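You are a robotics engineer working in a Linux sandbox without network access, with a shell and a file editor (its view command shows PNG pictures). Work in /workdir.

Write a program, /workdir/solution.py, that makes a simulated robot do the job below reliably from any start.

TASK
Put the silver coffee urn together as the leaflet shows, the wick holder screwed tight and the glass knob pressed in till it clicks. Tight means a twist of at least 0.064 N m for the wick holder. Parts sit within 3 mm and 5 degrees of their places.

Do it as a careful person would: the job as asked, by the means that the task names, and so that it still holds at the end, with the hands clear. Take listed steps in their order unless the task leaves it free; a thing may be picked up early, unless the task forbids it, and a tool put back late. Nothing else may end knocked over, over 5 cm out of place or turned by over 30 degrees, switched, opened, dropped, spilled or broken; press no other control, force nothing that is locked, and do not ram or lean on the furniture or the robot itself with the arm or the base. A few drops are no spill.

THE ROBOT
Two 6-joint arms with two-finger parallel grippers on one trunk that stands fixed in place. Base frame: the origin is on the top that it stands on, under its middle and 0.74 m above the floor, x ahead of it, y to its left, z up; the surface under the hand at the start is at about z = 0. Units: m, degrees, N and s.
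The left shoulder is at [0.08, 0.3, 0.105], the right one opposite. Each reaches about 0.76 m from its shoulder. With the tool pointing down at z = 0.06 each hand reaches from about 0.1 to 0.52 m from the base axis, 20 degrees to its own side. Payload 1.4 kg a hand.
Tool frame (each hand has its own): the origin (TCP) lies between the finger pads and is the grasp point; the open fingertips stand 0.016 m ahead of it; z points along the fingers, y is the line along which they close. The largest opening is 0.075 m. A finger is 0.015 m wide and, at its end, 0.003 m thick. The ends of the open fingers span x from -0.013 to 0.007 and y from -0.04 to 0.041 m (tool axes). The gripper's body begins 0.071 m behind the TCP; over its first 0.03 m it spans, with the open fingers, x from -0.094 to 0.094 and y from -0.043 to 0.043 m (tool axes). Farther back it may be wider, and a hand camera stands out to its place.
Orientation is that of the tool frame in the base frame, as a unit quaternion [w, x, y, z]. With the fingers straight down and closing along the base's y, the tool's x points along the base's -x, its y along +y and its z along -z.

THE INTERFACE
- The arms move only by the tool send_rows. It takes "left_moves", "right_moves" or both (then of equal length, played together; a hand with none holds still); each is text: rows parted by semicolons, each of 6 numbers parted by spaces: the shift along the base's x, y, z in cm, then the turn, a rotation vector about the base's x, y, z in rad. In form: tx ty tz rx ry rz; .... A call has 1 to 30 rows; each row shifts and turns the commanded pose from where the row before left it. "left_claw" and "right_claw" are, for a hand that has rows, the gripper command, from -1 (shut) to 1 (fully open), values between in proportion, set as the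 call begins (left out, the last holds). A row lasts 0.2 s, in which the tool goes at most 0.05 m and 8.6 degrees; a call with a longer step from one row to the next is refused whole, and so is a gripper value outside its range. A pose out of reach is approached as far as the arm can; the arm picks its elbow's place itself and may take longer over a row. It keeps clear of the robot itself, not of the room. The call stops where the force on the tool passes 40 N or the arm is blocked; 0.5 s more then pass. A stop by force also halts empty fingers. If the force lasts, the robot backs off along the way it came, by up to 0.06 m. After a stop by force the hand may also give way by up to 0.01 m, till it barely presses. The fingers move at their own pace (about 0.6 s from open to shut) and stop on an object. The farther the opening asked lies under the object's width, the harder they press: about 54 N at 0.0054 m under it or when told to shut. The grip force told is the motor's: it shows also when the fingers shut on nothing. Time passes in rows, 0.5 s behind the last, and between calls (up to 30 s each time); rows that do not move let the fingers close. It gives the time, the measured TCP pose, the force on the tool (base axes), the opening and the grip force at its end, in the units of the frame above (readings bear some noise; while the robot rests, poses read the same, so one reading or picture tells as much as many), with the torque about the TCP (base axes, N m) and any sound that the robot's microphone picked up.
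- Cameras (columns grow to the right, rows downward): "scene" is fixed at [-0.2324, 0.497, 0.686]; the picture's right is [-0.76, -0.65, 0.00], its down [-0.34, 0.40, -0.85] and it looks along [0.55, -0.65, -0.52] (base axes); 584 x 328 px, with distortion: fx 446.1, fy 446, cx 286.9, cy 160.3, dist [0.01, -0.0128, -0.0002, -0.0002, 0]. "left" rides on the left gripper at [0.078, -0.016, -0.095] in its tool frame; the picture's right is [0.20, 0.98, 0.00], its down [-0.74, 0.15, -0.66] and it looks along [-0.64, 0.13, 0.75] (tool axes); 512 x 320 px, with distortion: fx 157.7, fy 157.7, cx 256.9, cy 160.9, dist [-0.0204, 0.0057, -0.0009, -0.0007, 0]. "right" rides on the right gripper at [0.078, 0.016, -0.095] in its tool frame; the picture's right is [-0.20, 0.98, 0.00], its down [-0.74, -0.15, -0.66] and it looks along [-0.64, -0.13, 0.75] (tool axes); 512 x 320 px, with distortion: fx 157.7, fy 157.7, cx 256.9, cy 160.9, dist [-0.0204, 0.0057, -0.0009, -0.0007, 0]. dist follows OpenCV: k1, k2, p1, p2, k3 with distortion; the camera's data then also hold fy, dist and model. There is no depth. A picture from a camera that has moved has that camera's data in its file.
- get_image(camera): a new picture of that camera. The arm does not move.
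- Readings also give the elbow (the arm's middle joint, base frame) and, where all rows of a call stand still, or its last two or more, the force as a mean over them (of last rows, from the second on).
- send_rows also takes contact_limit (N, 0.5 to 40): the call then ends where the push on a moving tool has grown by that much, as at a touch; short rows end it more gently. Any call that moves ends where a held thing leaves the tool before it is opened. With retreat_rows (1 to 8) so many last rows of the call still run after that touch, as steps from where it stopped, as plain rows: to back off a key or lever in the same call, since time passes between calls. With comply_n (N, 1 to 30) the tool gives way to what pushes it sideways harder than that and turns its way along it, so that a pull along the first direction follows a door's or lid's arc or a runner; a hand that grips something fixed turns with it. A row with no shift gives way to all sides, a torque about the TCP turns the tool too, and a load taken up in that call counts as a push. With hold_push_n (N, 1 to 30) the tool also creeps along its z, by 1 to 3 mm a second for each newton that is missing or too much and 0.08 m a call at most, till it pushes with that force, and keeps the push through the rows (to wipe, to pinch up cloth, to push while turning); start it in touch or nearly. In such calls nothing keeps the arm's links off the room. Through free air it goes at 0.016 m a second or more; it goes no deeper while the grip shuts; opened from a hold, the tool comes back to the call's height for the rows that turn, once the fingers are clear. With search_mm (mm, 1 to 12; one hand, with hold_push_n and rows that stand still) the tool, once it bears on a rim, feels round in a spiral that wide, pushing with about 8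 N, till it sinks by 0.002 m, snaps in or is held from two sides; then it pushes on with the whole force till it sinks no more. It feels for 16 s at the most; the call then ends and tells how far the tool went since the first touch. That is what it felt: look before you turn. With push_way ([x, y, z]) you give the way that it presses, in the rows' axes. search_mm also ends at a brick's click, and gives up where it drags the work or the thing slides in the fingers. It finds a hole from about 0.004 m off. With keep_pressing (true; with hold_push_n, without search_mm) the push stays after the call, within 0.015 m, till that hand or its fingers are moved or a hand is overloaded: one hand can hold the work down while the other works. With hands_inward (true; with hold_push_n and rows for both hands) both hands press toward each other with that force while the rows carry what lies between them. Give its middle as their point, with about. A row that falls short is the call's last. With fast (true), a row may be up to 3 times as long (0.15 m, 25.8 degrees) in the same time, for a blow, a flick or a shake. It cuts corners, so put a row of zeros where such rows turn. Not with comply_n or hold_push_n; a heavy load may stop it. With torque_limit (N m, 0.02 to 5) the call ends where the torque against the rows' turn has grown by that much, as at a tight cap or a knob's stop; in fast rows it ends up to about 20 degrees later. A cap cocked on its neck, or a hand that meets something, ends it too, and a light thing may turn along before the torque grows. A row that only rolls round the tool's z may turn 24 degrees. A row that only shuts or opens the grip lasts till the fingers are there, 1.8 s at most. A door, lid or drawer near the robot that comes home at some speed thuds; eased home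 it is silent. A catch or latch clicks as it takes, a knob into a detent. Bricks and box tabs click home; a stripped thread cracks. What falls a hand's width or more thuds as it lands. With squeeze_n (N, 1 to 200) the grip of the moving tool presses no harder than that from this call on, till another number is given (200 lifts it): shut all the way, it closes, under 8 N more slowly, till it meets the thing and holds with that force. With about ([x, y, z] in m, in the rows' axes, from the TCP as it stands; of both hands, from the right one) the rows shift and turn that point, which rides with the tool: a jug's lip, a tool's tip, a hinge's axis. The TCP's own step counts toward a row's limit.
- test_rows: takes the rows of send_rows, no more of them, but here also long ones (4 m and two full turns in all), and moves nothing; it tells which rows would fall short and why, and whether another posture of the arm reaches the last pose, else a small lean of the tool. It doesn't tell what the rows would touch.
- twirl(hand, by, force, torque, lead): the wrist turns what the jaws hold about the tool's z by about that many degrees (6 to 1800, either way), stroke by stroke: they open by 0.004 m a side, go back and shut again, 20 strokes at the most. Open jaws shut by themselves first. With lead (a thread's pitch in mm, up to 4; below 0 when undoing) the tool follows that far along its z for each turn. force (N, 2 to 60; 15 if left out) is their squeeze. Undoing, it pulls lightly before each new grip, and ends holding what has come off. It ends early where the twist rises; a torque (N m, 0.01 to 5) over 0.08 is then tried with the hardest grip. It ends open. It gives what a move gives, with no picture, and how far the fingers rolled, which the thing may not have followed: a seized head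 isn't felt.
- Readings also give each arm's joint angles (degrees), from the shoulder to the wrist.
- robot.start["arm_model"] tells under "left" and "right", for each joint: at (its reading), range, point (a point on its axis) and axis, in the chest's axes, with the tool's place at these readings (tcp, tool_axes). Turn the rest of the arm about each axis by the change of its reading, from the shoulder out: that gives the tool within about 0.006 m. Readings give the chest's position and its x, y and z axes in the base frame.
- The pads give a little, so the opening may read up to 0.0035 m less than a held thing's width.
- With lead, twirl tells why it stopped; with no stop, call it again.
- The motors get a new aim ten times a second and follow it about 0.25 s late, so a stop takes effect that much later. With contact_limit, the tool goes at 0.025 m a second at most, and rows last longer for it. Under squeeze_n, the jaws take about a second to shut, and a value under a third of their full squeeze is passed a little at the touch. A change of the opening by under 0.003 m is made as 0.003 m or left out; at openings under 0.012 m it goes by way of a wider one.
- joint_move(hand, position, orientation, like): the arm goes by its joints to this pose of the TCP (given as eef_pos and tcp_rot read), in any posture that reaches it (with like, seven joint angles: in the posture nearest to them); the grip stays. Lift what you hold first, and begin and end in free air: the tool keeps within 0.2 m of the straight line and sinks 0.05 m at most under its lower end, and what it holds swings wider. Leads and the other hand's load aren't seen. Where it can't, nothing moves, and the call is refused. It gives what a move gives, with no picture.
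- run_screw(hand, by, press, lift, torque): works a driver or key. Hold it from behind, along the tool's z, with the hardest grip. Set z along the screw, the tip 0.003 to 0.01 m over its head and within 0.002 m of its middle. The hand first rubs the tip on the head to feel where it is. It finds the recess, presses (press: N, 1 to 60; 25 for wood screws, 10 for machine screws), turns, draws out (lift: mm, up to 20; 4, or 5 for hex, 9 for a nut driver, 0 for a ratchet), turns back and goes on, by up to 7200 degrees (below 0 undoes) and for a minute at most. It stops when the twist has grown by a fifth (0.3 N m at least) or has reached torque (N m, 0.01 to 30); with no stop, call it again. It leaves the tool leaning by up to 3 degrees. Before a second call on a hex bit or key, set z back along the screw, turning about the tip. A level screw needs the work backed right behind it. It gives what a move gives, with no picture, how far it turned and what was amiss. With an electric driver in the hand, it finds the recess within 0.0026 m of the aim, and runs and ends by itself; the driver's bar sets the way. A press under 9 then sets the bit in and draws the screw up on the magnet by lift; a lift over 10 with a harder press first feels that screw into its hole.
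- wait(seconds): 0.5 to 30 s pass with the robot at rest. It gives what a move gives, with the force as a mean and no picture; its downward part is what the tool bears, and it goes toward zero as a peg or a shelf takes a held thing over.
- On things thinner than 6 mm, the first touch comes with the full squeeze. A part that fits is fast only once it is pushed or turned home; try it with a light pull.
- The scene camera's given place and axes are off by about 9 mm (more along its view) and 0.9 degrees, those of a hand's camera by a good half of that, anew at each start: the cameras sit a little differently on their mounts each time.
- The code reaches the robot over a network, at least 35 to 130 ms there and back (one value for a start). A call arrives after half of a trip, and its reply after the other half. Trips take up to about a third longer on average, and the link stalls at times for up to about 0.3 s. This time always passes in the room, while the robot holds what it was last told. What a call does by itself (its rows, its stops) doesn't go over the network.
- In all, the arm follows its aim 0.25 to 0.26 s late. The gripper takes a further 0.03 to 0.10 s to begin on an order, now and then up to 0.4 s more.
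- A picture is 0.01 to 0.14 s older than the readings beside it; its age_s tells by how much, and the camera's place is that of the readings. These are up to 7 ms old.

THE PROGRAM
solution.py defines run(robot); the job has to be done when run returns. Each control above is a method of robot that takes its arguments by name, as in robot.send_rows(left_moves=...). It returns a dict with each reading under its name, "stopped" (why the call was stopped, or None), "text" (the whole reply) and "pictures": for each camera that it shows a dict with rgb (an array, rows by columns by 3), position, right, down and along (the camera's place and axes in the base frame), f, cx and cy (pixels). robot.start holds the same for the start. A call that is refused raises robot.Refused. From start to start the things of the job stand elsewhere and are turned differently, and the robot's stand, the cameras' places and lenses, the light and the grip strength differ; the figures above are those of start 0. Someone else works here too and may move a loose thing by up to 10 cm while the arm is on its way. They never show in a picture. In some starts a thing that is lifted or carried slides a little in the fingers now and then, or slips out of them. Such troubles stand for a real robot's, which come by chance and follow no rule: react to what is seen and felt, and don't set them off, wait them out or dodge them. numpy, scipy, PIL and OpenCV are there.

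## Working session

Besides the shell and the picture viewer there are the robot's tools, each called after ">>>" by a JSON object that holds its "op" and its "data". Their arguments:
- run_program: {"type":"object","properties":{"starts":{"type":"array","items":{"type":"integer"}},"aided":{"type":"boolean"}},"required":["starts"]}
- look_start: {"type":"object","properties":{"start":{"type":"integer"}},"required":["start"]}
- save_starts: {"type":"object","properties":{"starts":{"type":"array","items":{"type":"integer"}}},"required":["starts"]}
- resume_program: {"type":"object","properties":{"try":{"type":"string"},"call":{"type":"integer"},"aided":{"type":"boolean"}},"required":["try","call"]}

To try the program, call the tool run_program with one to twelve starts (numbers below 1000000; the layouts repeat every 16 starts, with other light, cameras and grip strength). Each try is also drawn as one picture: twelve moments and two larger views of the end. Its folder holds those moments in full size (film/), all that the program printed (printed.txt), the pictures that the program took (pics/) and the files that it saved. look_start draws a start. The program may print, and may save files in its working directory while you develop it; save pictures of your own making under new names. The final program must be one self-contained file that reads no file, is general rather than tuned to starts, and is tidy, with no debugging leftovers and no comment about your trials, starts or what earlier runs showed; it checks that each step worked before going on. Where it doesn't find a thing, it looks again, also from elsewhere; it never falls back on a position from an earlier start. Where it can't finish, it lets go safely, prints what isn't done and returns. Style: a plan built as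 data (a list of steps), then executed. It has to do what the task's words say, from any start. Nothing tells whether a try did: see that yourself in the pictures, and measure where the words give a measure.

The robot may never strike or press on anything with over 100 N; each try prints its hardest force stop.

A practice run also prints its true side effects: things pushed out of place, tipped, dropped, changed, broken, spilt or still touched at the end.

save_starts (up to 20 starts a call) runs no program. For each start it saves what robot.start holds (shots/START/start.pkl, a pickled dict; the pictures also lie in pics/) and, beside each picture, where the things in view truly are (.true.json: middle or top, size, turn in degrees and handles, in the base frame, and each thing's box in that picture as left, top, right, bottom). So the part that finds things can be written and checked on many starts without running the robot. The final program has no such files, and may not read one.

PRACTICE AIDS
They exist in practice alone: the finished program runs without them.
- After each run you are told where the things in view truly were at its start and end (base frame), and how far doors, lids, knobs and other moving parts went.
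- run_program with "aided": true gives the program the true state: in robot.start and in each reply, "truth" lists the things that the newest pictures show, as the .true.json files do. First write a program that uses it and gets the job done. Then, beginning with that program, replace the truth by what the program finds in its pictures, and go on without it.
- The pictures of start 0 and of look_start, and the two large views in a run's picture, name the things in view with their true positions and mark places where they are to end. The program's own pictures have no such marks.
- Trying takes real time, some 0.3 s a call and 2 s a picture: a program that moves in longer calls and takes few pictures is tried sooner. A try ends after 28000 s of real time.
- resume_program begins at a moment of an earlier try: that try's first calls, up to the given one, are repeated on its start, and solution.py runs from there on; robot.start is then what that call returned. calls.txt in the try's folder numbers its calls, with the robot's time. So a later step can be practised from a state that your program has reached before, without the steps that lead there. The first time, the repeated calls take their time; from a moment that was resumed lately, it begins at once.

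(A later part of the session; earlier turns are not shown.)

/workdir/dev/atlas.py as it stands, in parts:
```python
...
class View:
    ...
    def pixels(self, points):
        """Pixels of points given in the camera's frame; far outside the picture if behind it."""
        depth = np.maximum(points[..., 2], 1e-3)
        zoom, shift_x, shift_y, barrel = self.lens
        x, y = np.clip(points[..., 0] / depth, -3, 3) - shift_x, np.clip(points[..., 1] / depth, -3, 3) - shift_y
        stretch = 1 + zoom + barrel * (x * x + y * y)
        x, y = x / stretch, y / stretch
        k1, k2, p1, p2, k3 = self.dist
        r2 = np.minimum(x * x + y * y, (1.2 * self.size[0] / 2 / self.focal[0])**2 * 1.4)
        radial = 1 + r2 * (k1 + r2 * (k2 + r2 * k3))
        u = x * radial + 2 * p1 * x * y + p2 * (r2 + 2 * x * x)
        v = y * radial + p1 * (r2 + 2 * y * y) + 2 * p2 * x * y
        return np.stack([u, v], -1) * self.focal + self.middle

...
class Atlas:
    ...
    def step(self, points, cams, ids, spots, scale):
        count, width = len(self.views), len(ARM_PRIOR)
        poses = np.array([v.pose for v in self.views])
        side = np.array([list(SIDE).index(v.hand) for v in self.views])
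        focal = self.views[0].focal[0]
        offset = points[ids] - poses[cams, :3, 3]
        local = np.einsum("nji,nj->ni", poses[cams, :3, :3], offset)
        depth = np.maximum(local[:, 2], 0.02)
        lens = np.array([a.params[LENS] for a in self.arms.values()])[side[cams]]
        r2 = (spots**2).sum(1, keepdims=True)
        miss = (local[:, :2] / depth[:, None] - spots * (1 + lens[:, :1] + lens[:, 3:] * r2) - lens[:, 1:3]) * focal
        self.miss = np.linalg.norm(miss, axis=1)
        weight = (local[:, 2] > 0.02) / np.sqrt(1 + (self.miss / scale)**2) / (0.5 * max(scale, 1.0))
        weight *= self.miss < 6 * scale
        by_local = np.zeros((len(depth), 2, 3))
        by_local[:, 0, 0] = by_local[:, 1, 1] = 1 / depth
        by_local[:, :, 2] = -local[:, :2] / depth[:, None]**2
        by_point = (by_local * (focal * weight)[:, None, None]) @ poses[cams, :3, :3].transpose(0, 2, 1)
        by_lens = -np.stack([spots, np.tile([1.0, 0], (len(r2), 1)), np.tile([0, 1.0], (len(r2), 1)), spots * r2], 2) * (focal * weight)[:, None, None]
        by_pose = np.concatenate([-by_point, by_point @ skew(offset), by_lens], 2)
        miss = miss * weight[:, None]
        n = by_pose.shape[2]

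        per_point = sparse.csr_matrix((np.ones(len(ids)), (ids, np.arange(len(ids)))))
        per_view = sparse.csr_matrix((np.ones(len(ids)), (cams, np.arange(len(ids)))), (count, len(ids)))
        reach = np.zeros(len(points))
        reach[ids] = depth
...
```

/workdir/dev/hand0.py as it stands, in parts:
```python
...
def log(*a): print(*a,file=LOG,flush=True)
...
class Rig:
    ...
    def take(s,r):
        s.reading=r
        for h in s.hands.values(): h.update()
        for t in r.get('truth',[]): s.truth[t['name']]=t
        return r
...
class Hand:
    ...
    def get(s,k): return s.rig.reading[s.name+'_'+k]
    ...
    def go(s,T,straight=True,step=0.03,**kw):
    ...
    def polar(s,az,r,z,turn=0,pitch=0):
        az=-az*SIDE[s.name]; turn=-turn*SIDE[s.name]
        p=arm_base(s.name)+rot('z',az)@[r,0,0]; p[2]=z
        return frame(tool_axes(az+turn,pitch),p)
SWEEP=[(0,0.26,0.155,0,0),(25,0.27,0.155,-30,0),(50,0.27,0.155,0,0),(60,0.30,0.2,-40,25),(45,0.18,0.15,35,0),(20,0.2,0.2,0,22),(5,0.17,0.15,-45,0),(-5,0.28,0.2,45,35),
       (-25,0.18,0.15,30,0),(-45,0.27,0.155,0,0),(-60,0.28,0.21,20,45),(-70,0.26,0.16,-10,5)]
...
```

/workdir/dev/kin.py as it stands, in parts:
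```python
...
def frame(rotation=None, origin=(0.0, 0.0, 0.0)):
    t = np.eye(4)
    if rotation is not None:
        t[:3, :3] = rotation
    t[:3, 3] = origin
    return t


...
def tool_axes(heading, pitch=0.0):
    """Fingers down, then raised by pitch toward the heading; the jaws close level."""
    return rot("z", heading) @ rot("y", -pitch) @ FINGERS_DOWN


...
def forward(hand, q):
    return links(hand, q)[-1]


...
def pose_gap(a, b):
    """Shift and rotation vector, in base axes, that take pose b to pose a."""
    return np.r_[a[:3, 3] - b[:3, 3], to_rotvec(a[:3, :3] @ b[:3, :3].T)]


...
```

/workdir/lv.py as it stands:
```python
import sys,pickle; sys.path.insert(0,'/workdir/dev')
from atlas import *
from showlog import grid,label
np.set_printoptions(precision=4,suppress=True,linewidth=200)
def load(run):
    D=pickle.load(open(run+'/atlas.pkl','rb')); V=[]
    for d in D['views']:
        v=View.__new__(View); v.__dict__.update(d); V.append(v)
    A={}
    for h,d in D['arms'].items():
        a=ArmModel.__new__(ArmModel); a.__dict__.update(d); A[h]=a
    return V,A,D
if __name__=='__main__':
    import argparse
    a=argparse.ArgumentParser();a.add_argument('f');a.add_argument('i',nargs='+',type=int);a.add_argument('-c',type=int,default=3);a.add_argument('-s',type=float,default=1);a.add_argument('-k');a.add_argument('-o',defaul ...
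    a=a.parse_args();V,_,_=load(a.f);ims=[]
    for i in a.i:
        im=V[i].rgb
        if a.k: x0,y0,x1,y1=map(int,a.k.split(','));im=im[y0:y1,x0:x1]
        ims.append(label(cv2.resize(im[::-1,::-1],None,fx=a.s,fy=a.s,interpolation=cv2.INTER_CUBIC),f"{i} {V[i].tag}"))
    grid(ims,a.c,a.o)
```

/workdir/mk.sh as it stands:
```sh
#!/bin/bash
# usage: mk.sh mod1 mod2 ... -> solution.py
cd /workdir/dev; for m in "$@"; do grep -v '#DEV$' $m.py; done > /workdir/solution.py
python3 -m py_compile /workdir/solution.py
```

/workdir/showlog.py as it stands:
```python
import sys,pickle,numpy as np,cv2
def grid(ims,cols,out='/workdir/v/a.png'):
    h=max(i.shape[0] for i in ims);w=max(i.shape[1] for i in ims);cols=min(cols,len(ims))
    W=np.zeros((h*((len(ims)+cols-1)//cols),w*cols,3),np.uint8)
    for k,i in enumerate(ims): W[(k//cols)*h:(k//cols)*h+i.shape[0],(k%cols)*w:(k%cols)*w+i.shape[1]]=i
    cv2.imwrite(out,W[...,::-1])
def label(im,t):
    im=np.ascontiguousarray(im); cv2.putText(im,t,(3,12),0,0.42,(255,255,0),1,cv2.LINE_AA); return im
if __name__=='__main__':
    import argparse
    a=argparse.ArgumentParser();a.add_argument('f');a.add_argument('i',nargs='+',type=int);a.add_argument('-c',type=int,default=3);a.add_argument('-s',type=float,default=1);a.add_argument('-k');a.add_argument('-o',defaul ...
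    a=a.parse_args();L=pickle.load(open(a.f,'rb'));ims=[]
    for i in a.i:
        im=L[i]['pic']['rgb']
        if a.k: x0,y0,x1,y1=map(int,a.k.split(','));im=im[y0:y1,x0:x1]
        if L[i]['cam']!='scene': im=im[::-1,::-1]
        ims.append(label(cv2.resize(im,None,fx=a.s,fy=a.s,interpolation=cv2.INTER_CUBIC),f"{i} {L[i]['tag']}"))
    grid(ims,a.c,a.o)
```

View /workdir/v/a.png

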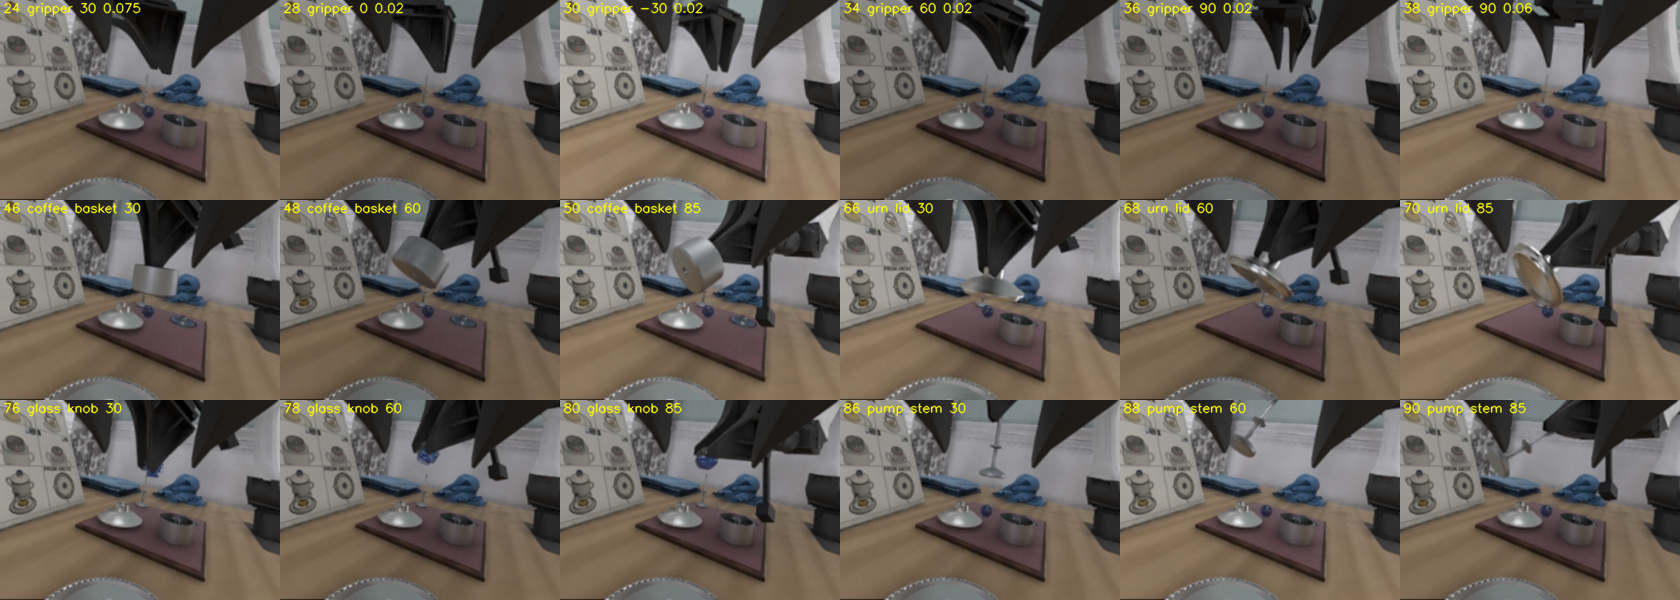

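View /workdir/v/b.png

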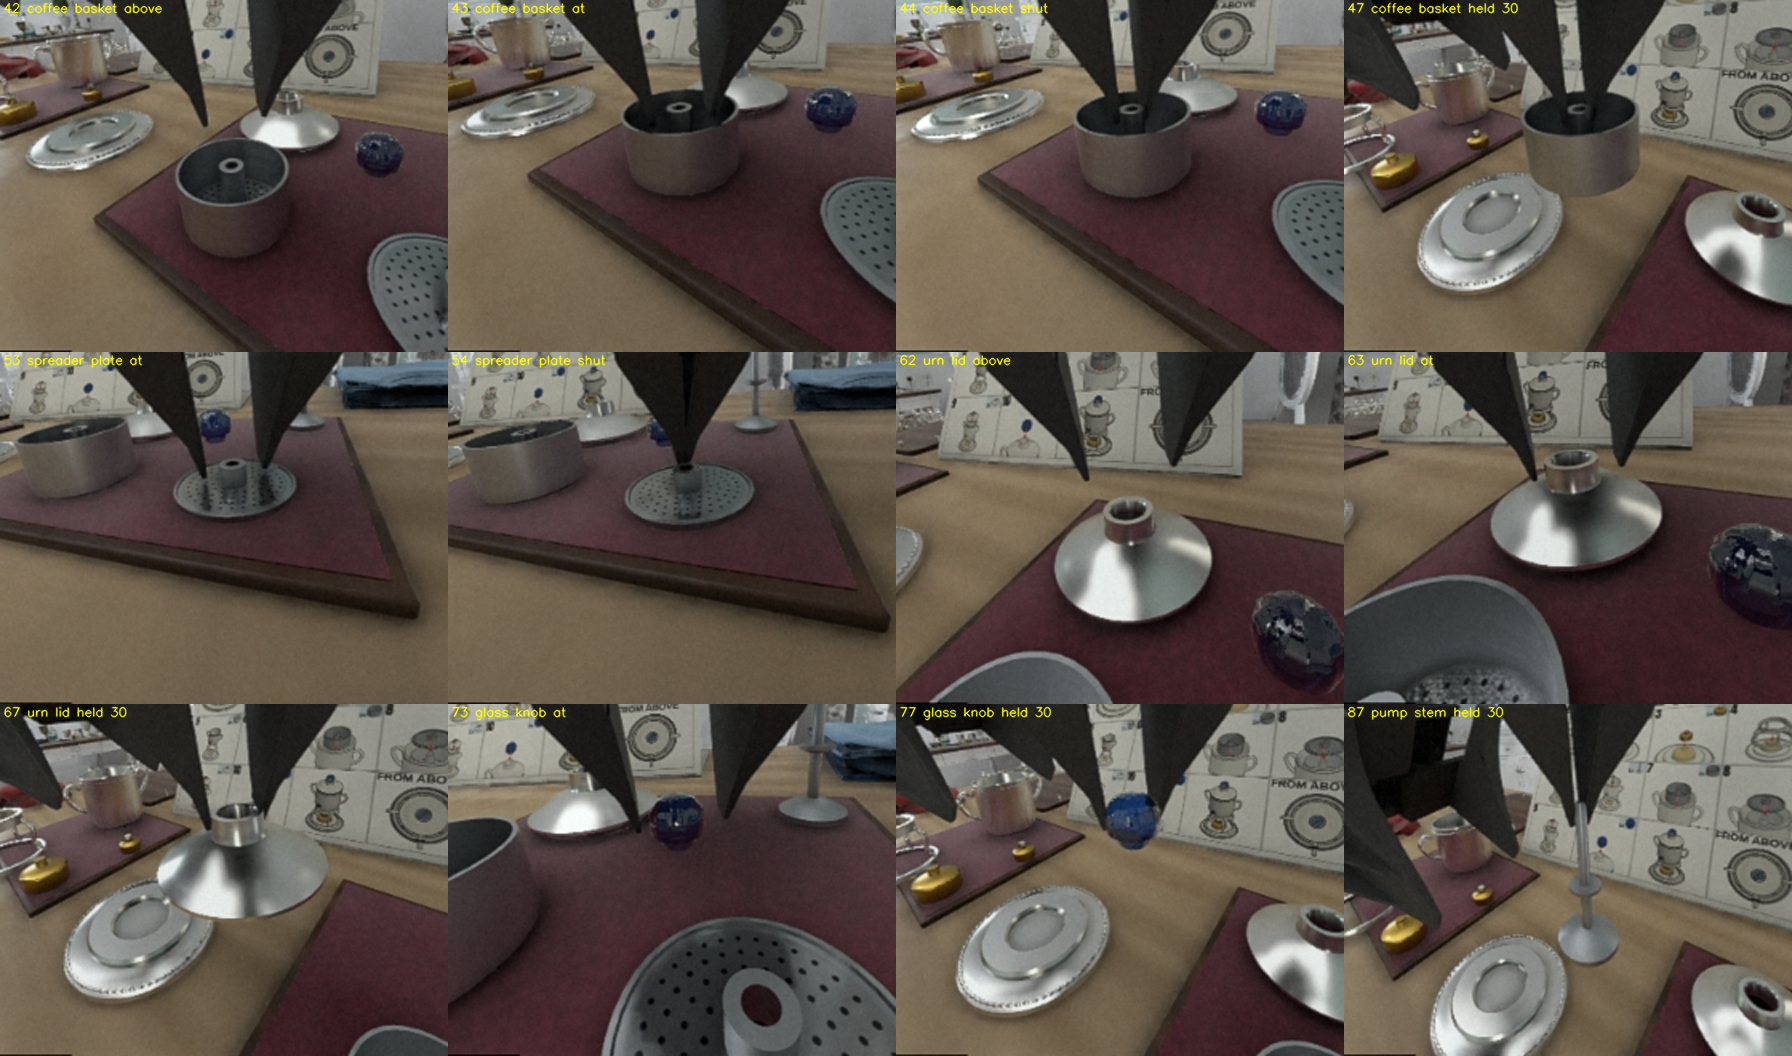

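```bash
cd /workdir; python3 lv.py runs/005_start3 48 50 68 70 78 80 88 90 -c 4 -s 4.2 -k 250,95,350,185;  python3 lv.py runs/005_start3 26 28 32 36 38 40 -c 3 -s 3.3 -k 160,115,330,225 -o v/b.png
```

```text
(no output)
```

View /workdir/v/a.png

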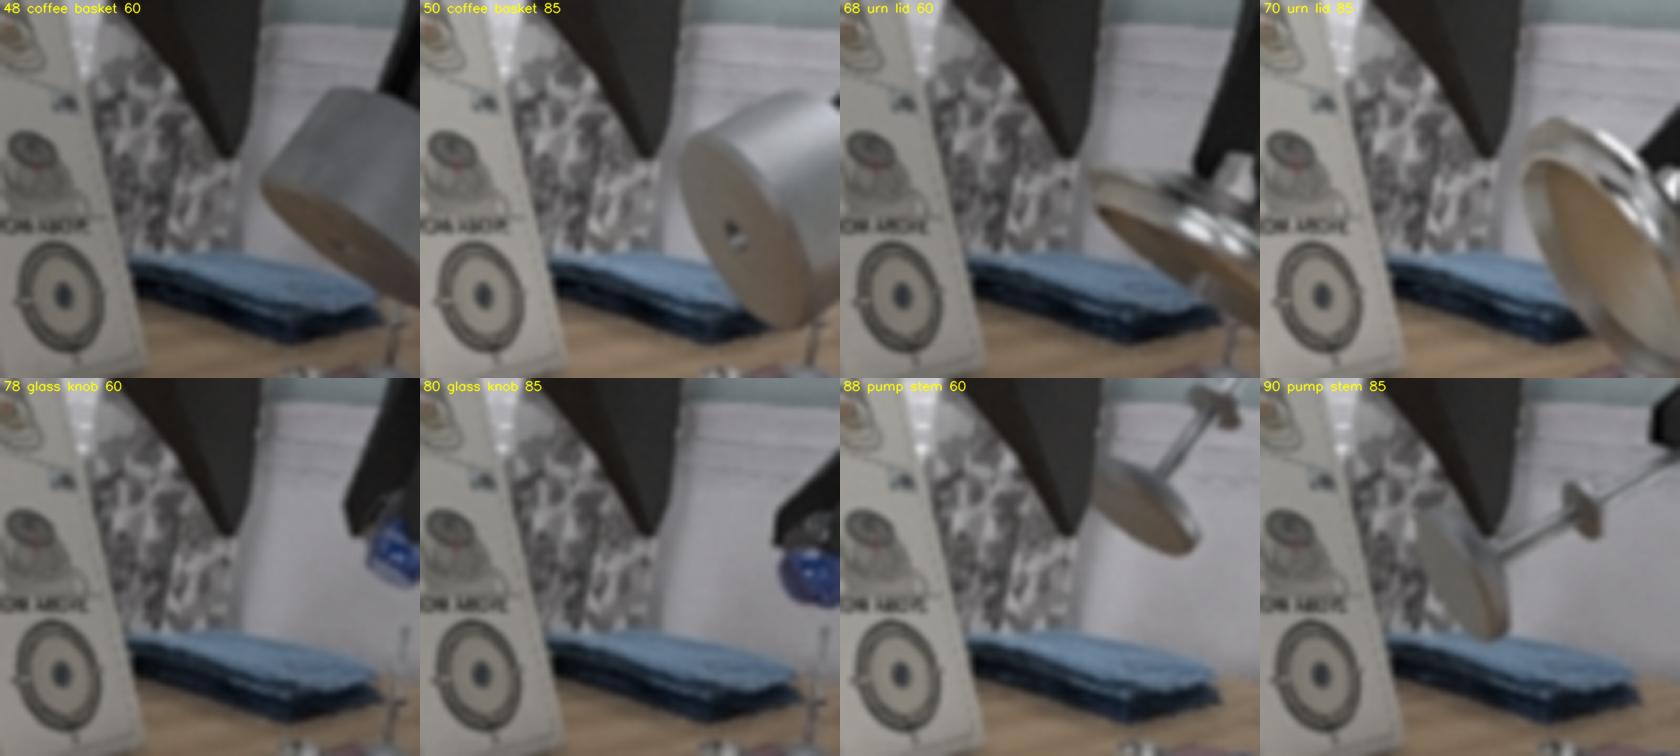

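View /workdir/v/b.png

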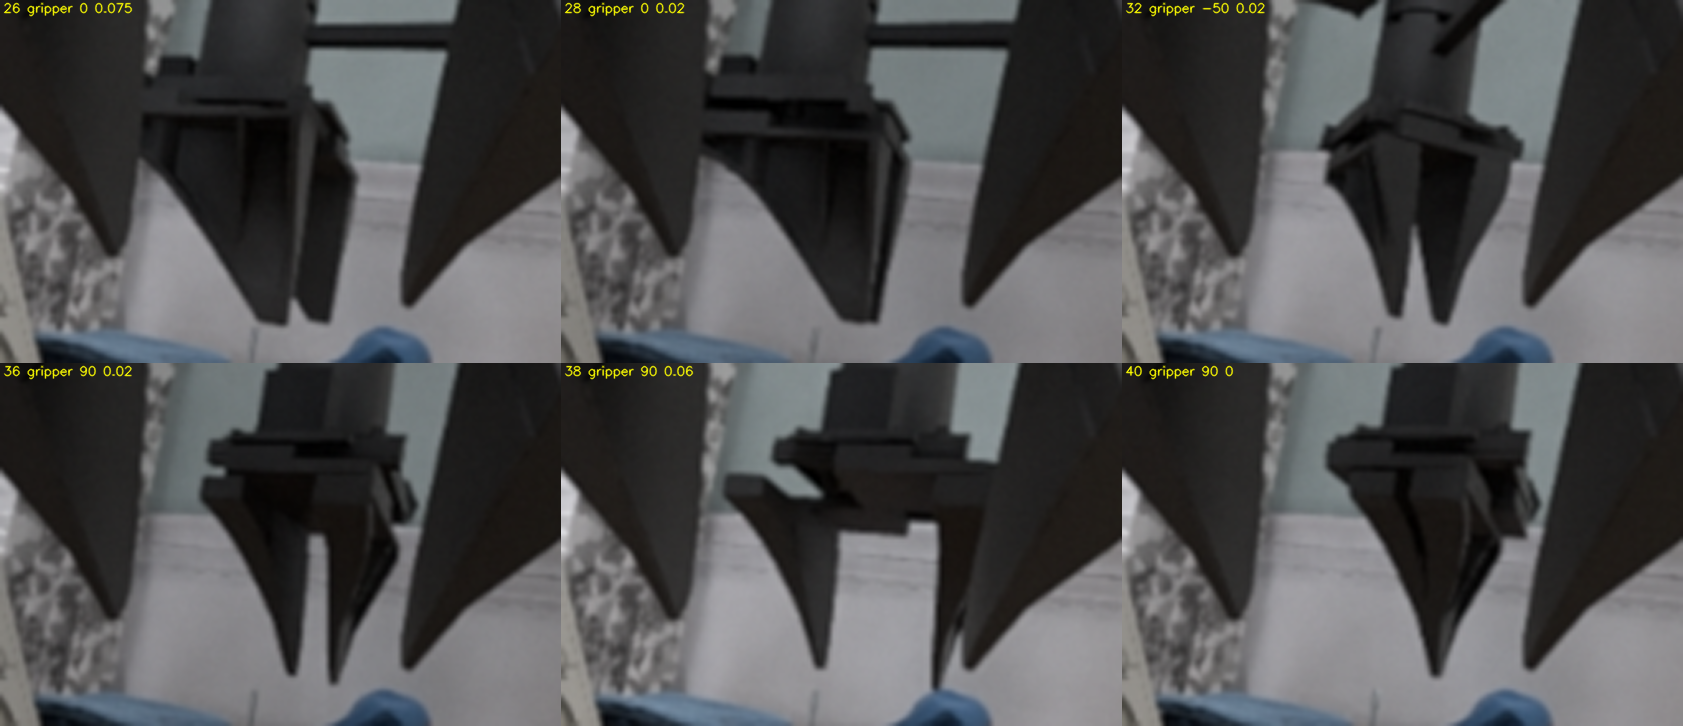

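```bash
cd /workdir; python3 lv.py runs/005_start3 12 13 14 15 16 17 18 19 20 21 22 23 -c 4 -s 0.8; python3 - <<'E'
from lv import *
V,A,D=load('runs/005_start3')
print([len(v.spots) for v in V[:24]]); print([(v.track>=0).sum().item() for v in V[:24]])
for h in A: print(h,A[h].params)
E
```

```text
[582, 621, 553, 549, 563, 626, 567, 576, 597, 431, 540, 566, 611, 596, 519, 623, 560, 562, 516, 664, 479, 589, 595, 379]
[171, 132, 92, 47, 35, 19, 50, 0, 154, 17, 0, 0, 134, 130, 55, 89, 105, 78, 0, 73, 110, 15, 14, 15]
left [-0.5887  0.1689 -1.4062  3.4975  1.1558  0.5145  0.004  -0.0012 -0.0345 -0.0129  0.0056  0.0032  0.      0.0796  0.1295  0.554   1.1041  0.4991  0.2102  0.014  -0.0093  0.0069  0.1271  0.0434
 -0.093   0.009   0.0041 -0.0229]
right [ 0.4183 -0.0114 -0.3844  1.8899 -0.1742  1.7134  0.0044 -0.0019 -0.0086 -0.0028 -0.0056 -0.0089  0.      0.0642  0.1245  0.2197  0.6164  0.5029  0.095   0.0172  0.0245  0.0109  0.0158  0.0116
 -0.0106  0.0022  0.0003 -0.0034]
```

View /workdir/v/a.png

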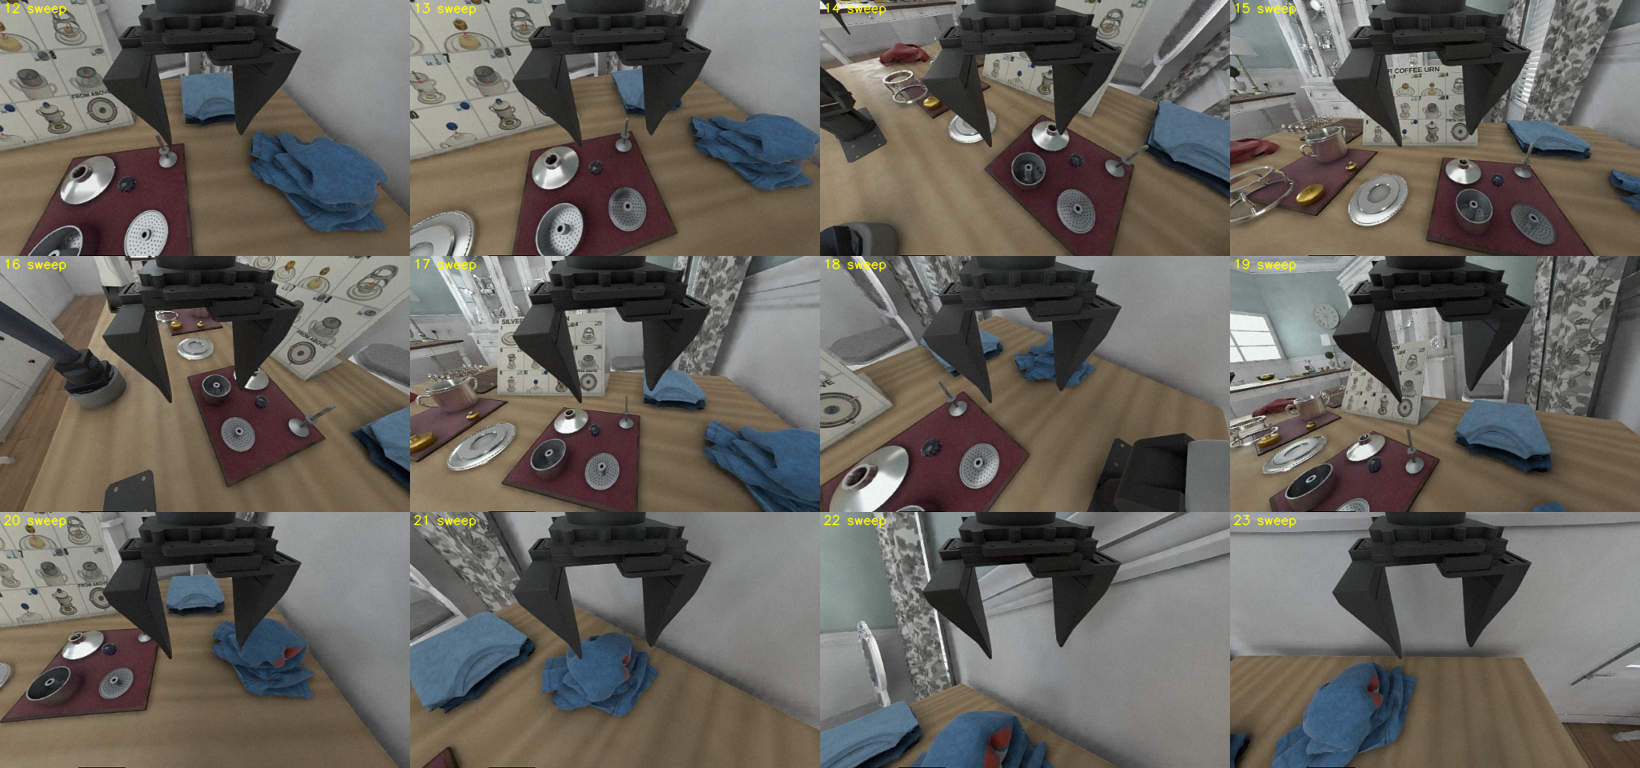

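```bash
cd /workdir; python3 - <<'E'
s=open('/workdir/dev/atlas.py').read()
s=s.replace("""        r2 = (spots**2).sum(1, keepdims=True)
        miss = (local[:, :2] / depth[:, None] - spots * (1 + lens[:, :1] + lens[:, 3:] * r2) - lens[:, 1:3]) * focal
""","""        ideal = np.clip(local[:, :2] / depth[:, None], -3, 3)
        r2 = (ideal**2).sum(1, keepdims=True)
        miss = (ideal * (1 + lens[:, :1] + lens[:, 3:] * r2) + lens[:, 1:3] - spots) * focal
""")
s=s.replace("by_lens = -np.stack([spots, np.tile([1.0, 0], (len(r2), 1)), np.tile([0, 1.0], (len(r2), 1)), spots * r2], 2)","by_lens = np.stack([ideal, np.tile([1.0, 0], (len(r2), 1)), np.tile([0, 1.0], (len(r2), 1)), ideal * r2], 2)")
s=s.replace("""        x, y = np.clip(points[..., 0] / depth, -3, 3) - shift_x, np.clip(points[..., 1] / depth, -3, 3) - shift_y
        stretch = 1 + zoom + barrel * (x * x + y * y)
        x, y = x / stretch, y / stretch
""","""        x, y = np.clip(points[..., 0] / depth, -3, 3), np.clip(points[..., 1] / depth, -3, 3)
        stretch = 1 + zoom + barrel * (x * x + y * y)
        x, y = x * stretch + shift_x, y * stretch + shift_y
""")
open('/workdir/dev/atlas.py','w').write(s)
E
python3 t3.py
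cat > dev/e4.py <<'E'
def run(robot):
    rig=Rig(robot); L,R=rig.hands['left'],rig.hands['right']
    def send(s,aims,**kw):
        poses=[forward(s.name,q) for q in [s.aim]+list(aims)]
        rows=';'.join(' '.join('%.5f'%v for v in pose_gap(b,a)*np.repeat([100,1],3)) for a,b in zip(poses,poses[1:]))
        t0=rig.reading['time_s']; q0=s.aim
        r=s.rig.take(s.rig.robot.send_rows(**{s.name+'_moves':rows},**kw)); s.aim=np.array(aims[-1])
        lag=s.aim-s.motors; log(s.name,len(aims),'dt',round(r['time_s']-t0,1),'to',s.aim.round(0),'per row',((s.aim-q0)/len(aims)).round(1),'lag',lag.round(1),s.get('force'))
        if r['stopped'] or abs(lag).max()>1.2:
            log([l for l in r['text'].split('\n') if not l.startswith(('left_','right_','chest'))])
            r2=s.rig.take(s.rig.robot.wait(seconds=1.0)); log('   after wait',(s.aim-s.motors).round(1),s.get('force'))
            if r['stopped']: s.aim=s.motors.copy()
        return r
    Hand.send=send
    for h in (L,R):
        for p in SWEEP: h.go(h.polar(*p),straight=False)
    R.go(R.polar(30,0.25,0.16,0,5),straight=False)
    R.go(R.polar(30,0.25,0.16,0,5),straight=False)
    for i in range(2):
      for hd,pt,q in ((50,30,(0.27,0.0,0.14)),(60,60,(0.27,0.02,0.16)),(60,85,(0.27,0.01,0.15)),(30,30,(0.3,-0.1,0.19))):
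        R.go(frame(tool_axes(hd,pt),np.array(q)))
E
./mk.sh head kin atlas hand0 e4
```

```text
add 6.064988374710083 15803
adjust 0.5365490913391113 0.19541928748691637 0.9278252611585945
left [-0.663 -0.139 -0.165  2.038  2.526  1.463] [ 2.918  1.226 -4.421] [0.11  0.192 0.011] [0.    0.078 0.091 0.35  0.711 0.493] [ 0.094  0.026 -0.012  0.053  0.023  0.02 ] [ 0.3   -0.583 -0.567  0.062]
left [0.057 0.101 0.254 0.16  0.21  0.386] [0.971 0.392 0.522] [0.145 0.296 0.316] [0.    0.008 0.044 0.067 0.422 0.5  ] [0.016 0.015 0.018 0.019 0.016 0.016] [0.141 0.132 0.149 0.048]
right [ 0.201  0.172 -0.324  1.767 -0.218  1.661] [ 5.223 -2.03  -4.779] [-0.008 -0.239 -0.455] [0.    0.048 0.097 0.345 0.814 0.501] [0.101 0.052 0.007 0.028 0.045 0.02 ] [ 0.218 -0.078 -0.448  0.057]
right [0.053 0.122 0.267 0.116 0.122 0.386] [0.961 0.405 0.461] [0.101 0.266 0.298] [0.    0.009 0.046 0.068 0.302 0.5  ] [0.016 0.017 0.021 0.022 0.016 0.016] [0.129 0.109 0.144 0.049]
slack [0.055 0.025 0.027 0.038 0.032 0.033]
```

>>> {"op": "run_program", "data": {"starts": [3]}}

```text
start 3: the program ran to its end; ended at 119 s after 37 calls; force stops 0; side effects: none; picture: runs/006_start3/film.png
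truly, at the start (base frame, m): urn plinth middle [0.262, 0.094, 0.007], turned -22.0 degrees; spirit burner middle [0.229, 0.235, 0.023], turned -18.0 degrees; urn stand middle [0.208, 0.345, 0.039], turned 100.0 degrees; urn pot middle [0.36, 0.336, 0.052], turned -180.0 degrees; pump stem middle [0.37, -0.23, 0.053], turned -90.0 degrees; coffee basket middle [0.249, -0.1, 0.024], turned -81.0 degrees; spreader plate middle [0.253, -0.199, 0.015], turned 14.0 degrees; urn lid middle [0.355, -0.085, 0.025], turned -90.0 degrees; wick holder middle [0.321, 0.216, 0.019], turned -166.0 degrees; glass knob middle [0.328, -0.161, 0.022], turned 34.0 degrees; pot board middle [0.305, 0.315, 0.004], turned -90.0 degrees; folded t-shirt middle [0.565, -0.36, 0.031], turned 91.0 degrees; folded t-shirt middle [0.555, -0.364, 0.01], turned 89.0 degrees; basket board middle [0.305, -0.145, 0.004], turned -90.0 degrees; sailboat t-shirt middle [0.296, -0.497, 0.032], its own corners (two of the hem, then the upper outer ends) [[0.3, -0.576, 0.001], [0.292, -0.504, 0.001], [0.394, -0.448, 0.001], [0.219, -0.552, 0.001]], the middle of its top edge [0.318, -0.413, 0.005], 21% lying open; napkin holder middle [0.558, 0.47, 0.011], turned -90.0 degrees
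truly, at the end (base frame, m): urn plinth middle [0.262, 0.094, 0.007], turned -22.0 degrees; spirit burner middle [0.229, 0.235, 0.023], turned -18.0 degrees; urn stand middle [0.208, 0.345, 0.039], turned 100.0 degrees; urn pot middle [0.36, 0.336, 0.052], turned -180.0 degrees; pump stem middle [0.37, -0.23, 0.053], turned -90.0 degrees; coffee basket middle [0.249, -0.1, 0.024], turned -81.0 degrees; urn lid middle [0.355, -0.085, 0.025], turned -90.0 degrees; wick holder middle [0.321, 0.216, 0.019], turned -166.0 degrees; glass knob middle [0.328, -0.161, 0.022], turned 34.0 degrees; basket board middle [0.305, -0.145, 0.004], turned -90.0 degrees; red napkin middle [0.315, 0.664, 0.022], its own corners [[0.302, 0.645, 0.001], [0.382, 0.598, 0.009], [0.361, 0.674, 0.041], [0.213, 0.762, 0.001]], 22% lying open; pot board middle [0.305, 0.315, 0.004], turned -90.0 degrees; urn leaflet middle [0.561, 0.082, 0.133], turned -83.0 degrees; folded t-shirt middle [0.565, -0.36, 0.031], turned 91.0 degrees; folded t-shirt middle [0.555, -0.364, 0.01], turned 89.0 degrees; sailboat t-shirt middle [0.296, -0.497, 0.032], its own corners (two of the hem, then the upper outer ends) [[0.3, -0.576, 0.001], [0.292, -0.504, 0.001], [0.394, -0.448, 0.001], [0.219, -0.552, 0.001]], the middle of its top edge [0.318, -0.413, 0.005], 21% lying open
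```

```bash
cd /workdir; cat runs/006_start3/log.txt
```

```text
left 6 dt 1.8 to [ 0.  7. 90. 83.  0.  0.] per row [ 0.1 -3.   2.3  0.5  0.  -0.1] lag [-0.1 -0.6  0.7 -0.   0.2 -0.2] [4.2, -0.1, 1.8]
left 8 dt 2.2 to [-21.   8.  88.  83.  -0.  26.] per row [-2.6  0.1 -0.2  0.  -0.   3.2] lag [-0.1  0.4 -0.7  0.2  0.2  0.3] [0.3, -0.8, 0.7]
left 15 dt 3.7 to [-50.   9.  87.  83.   0.  -0.] per row [-1.9  0.1 -0.1  0.   0.  -1.7] lag [-0.3  0.1  0.1 -0.2  0.1 -0.2] [-3.2, 2.8, -2.2]
left 13 dt 3.2 to [-64.  -2.  89.  74.  17.  41.] per row [-1.1 -0.9  0.1 -0.7  1.3  3.2] lag [-0.2 -0.6  0.4 -0.5  0.4  0.3] [0.9, -0.4, 0.3]
left 22 dt 5.1 to [-52. -12. 109.  82.   0. -28.] per row [ 0.6 -0.4  0.9  0.4 -0.8 -3.2] lag [ 0.2 -0.2  0.3  0.3 -0.3 -0.6] [-0.2, -0.6, 1.9]
left 19 dt 4.5 to [-20. -23. 105.  75.  -0.  -0.] per row [ 1.7 -0.6 -0.2 -0.4 -0.   1.5] lag [ 0.5 -0.1 -0.4  0.  -0.3 -0. ] [-1.0, 2.1, -4.4]
left 19 dt 4.4 to [  4. -15. 111.  83.  -0.  36.] per row [ 1.3  0.4  0.3  0.4 -0.   1.9] lag [ 0.1  0.4 -0.   0.4 -0.1  0.4] [0.7, -0.9, -0.3]
left 28 dt 6.3 to [ 15. -11.  99.  69. -28. -49.] per row [ 0.4  0.1 -0.4 -0.5 -1.  -3.1] lag [ 0.7  0.3 -0.7  0.3 -0.7 -0.9] [-1.2, -1.6, -3.3]
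left 14 dt 3.6 to [ 19. -11. 109.  82.   0. -24.] per row [ 0.3 -0.   0.7  0.9  2.   1.8] lag [ 0.2  0.2 -0.1  0.2  0.2  0.2] [3.6, 0.9, 2.8]
left 15 dt 3.7 to [45.  9. 87. 83. -0.  0.] per row [ 1.7  1.4 -1.4  0.1 -0.   1.6] lag [ 0.3  0.5 -0.8  0.3  0.   0.2] [-4.0, -3.3, -4.1]
left 14 dt 3.5 to [ 68. -25. 112.  51. -20. -21.] per row [ 1.7 -2.4  1.8 -2.3 -1.4 -1.5] lag [-0.   0.2 -0.  -0.5 -0.   0. ] [1.3, 1.2, 2.2]
left 15 dt 3.6 to [71.  3. 93. 79.  1.  9.] per row [ 0.2  1.8 -1.3  1.9  1.4  2. ] lag [ 0.1  0.6 -0.5 -0.   0.3  0.2] [-0.3, -1.0, -1.5]
right 6 dt 1.9 to [ 0.  7. 90. 83.  0.  0.] per row [-0.1 -3.1  2.7  0.2 -0.   0.1] lag [-0.1 -0.5  0.5 -0.  -0.1  0.2] [5.3, -0.3, 3.3]
right 8 dt 2.2 to [ 21.   8.  88.  83.   0. -26.] per row [ 2.6  0.1 -0.2  0.   0.  -3.2] lag [ 0.3  0.   0.  -0.1 -0.2 -0.3] [-3.7, -2.5, -3.1]
right 15 dt 3.6 to [50.  9. 87. 83.  0.  0.] per row [ 1.9  0.1 -0.1  0.  -0.   1.7] lag [ 0.3  0.3  0.1 -0.1 -0.2  0.1] [3.0, 0.9, 1.2]
right 13 dt 3.2 to [ 64.  -2.  89.  74. -17. -41.] per row [ 1.1 -0.9  0.1 -0.7 -1.3 -3.2] lag [ 0.2 -0.4  0.2 -0.4 -0.3 -0.2] [0.3, -1.0, -3.4]
right 22 dt 5.1 to [ 52. -12. 109.  82.  -0.  28.] per row [-0.6 -0.4  0.9  0.4  0.8  3.2] lag [-0.2 -0.2  0.3  0.1  0.3  0.4] [-1.7, -0.6, -0.6]
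right 19 dt 4.4 to [ 20. -23. 105.  75.   0.   0.] per row [-1.7 -0.6 -0.2 -0.4  0.  -1.5] lag [-0.5 -0.5  0.  -0.3  0.2 -0.2] [-1.2, 1.2, -0.4]
right 19 dt 4.5 to [ -4. -15. 111.  83.   0. -36.] per row [-1.3  0.4  0.3  0.4  0.  -1.9] lag [-0.1 -0.2  0.5 -0.1  0.1 -0.4] [-1.4, 1.0, -0.4]
right 28 dt 6.2 to [-15. -11.  99.  69.  28.  49.] per row [-0.4  0.1 -0.4 -0.5  1.   3.1] lag [-0.3 -0.1  0.1 -0.6  0.3  0.2] [-2.1, -0.1, -0.5]
right 14 dt 3.5 to [-19. -11. 109.  82.  -0.  24.] per row [-0.3 -0.   0.7  0.9 -2.  -1.8] lag [-0.2  0.   0.7 -0.2 -0.4 -0.2] [2.7, 0.4, 2.6]
right 15 dt 3.6 to [-45.   9.  87.  83.   0.   0.] per row [-1.7  1.4 -1.4  0.1  0.  -1.6] lag [-0.2  0.   0.2 -0.2 -0.  -0.3] [2.0, -1.7, 0.5]
right 14 dt 3.4 to [-68. -25. 112.  51.  20.  21.] per row [-1.7 -2.4  1.8 -2.3  1.4  1.5] lag [-0.2 -0.3  0.7 -0.7  0.4 -0.1] [1.3, -3.1, 3.8]
right 16 dt 3.9 to [-71.   3.  93.  79.  -1.  -9.] per row [-0.2  1.7 -1.2  1.8 -1.3 -1.9] lag [-1.1  4.1  0.3 -2.8 -0.3 -0.5] [-0.7, 10.9, 1.2]
['time_s: 91.1', "right joints allow a turn about the tool's z of: [110.0, -130.0]", 'the right forearm leant on something, up to 18 N']
   after wait [-1.1  4.   0.4 -2.9 -0.3 -0.5] [-1.3, 11.5, 0.1]
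right 30 dt 6.7 to [16.  0. 95. 79. -0. -1.] per row [ 2.9 -0.1  0.1  0.   0.   0.3] lag [-0.2 -0.2  0.6 -0.5  0.   0.5] [4.8, 0.5, 2.3]
right 5 dt 1.6 to [30.  0. 95. 79. -0. -0.] per row [ 2.9  0.1  0.1 -0.1  0.   0.2] lag [ 0.2  0.1  0.3 -0.3 -0.1  0.6] [2.1, -1.1, -0.4]
right 1 dt 0.9 to [30.  0. 95. 79. -0. -0.] per row [0. 0. 0. 0. 0. 0.] lag [ 0.2  0.1  0.3 -0.3 -0.1  0.6] [0.1, -0.5, 1.1]
right 6 dt 1.8 to [ 56.   2. 100.  46.  -3.  -5.] per row [ 4.3  0.3  0.9 -5.4 -0.5 -0.8] lag [ 0.3  0.5  0.3 -0.6 -0.2  0.3] [-2.0, -5.2, -2.0]
right 6 dt 1.8 to [ 55. -16. 128.   7.   4.   2.] per row [-0.1 -3.1  4.7 -6.6  1.2  1.2] lag [-0.3 -0.4  0.9 -0.8  0.7  0.4] [1.6, 1.6, 3.5]
right 5 dt 1.6 to [ 53. -20. 157. -42.   7.   1.] per row [-0.5 -0.9  5.7 -9.8  0.6 -0.4] lag [-0.4  0.5  0.9 -1.3  0.7 -0.1] [-1.7, 0.7, 3.8]
['time_s: 107.1', "right joints allow a turn about the tool's z of: [110.0, -110.0]"]
   after wait [-0.4  0.5  0.9 -1.4  0.7 -0.2] [-0.2, 1.3, 1.8]
right 10 dt 2.6 to [ 41.  -8.  99.  59.  -6. -10.] per row [-1.1  1.3 -5.8 10.1 -1.3 -1.1] lag [-0.2  0.2  0.   0.  -0.3 -0.2] [-3.7, -1.3, -3.6]
right 4 dt 1.4 to [ 56.   2. 100.  46.  -3.  -5.] per row [ 3.6  2.5  0.4 -3.1  0.7  1.2] lag [ 0.2  0.3  0.5 -0.7  0.2  0.5] [0.3, -0.7, 1.0]
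right 6 dt 1.8 to [ 55. -16. 128.   7.   4.   2.] per row [-0.1 -3.1  4.7 -6.6  1.2  1.2] lag [-0.2 -0.4  1.1 -1.1  0.4  0.2] [1.6, 5.5, 2.4]
right 5 dt 1.7 to [ 53. -20. 157. -42.   7.   1.] per row [-0.5 -0.9  5.7 -9.8  0.6 -0.4] lag [-0.5 -0.1  0.8 -0.5  0.7 -0.1] [-0.5, 0.7, 3.7]
right 10 dt 2.6 to [ 41.  -8.  99.  59.  -6. -10.] per row [-1.1  1.3 -5.8 10.1 -1.3 -1.1] lag [-0.1  0.   0.1 -0.2 -0.3 -0.1] [-2.9, -2.6, -3.9]
```

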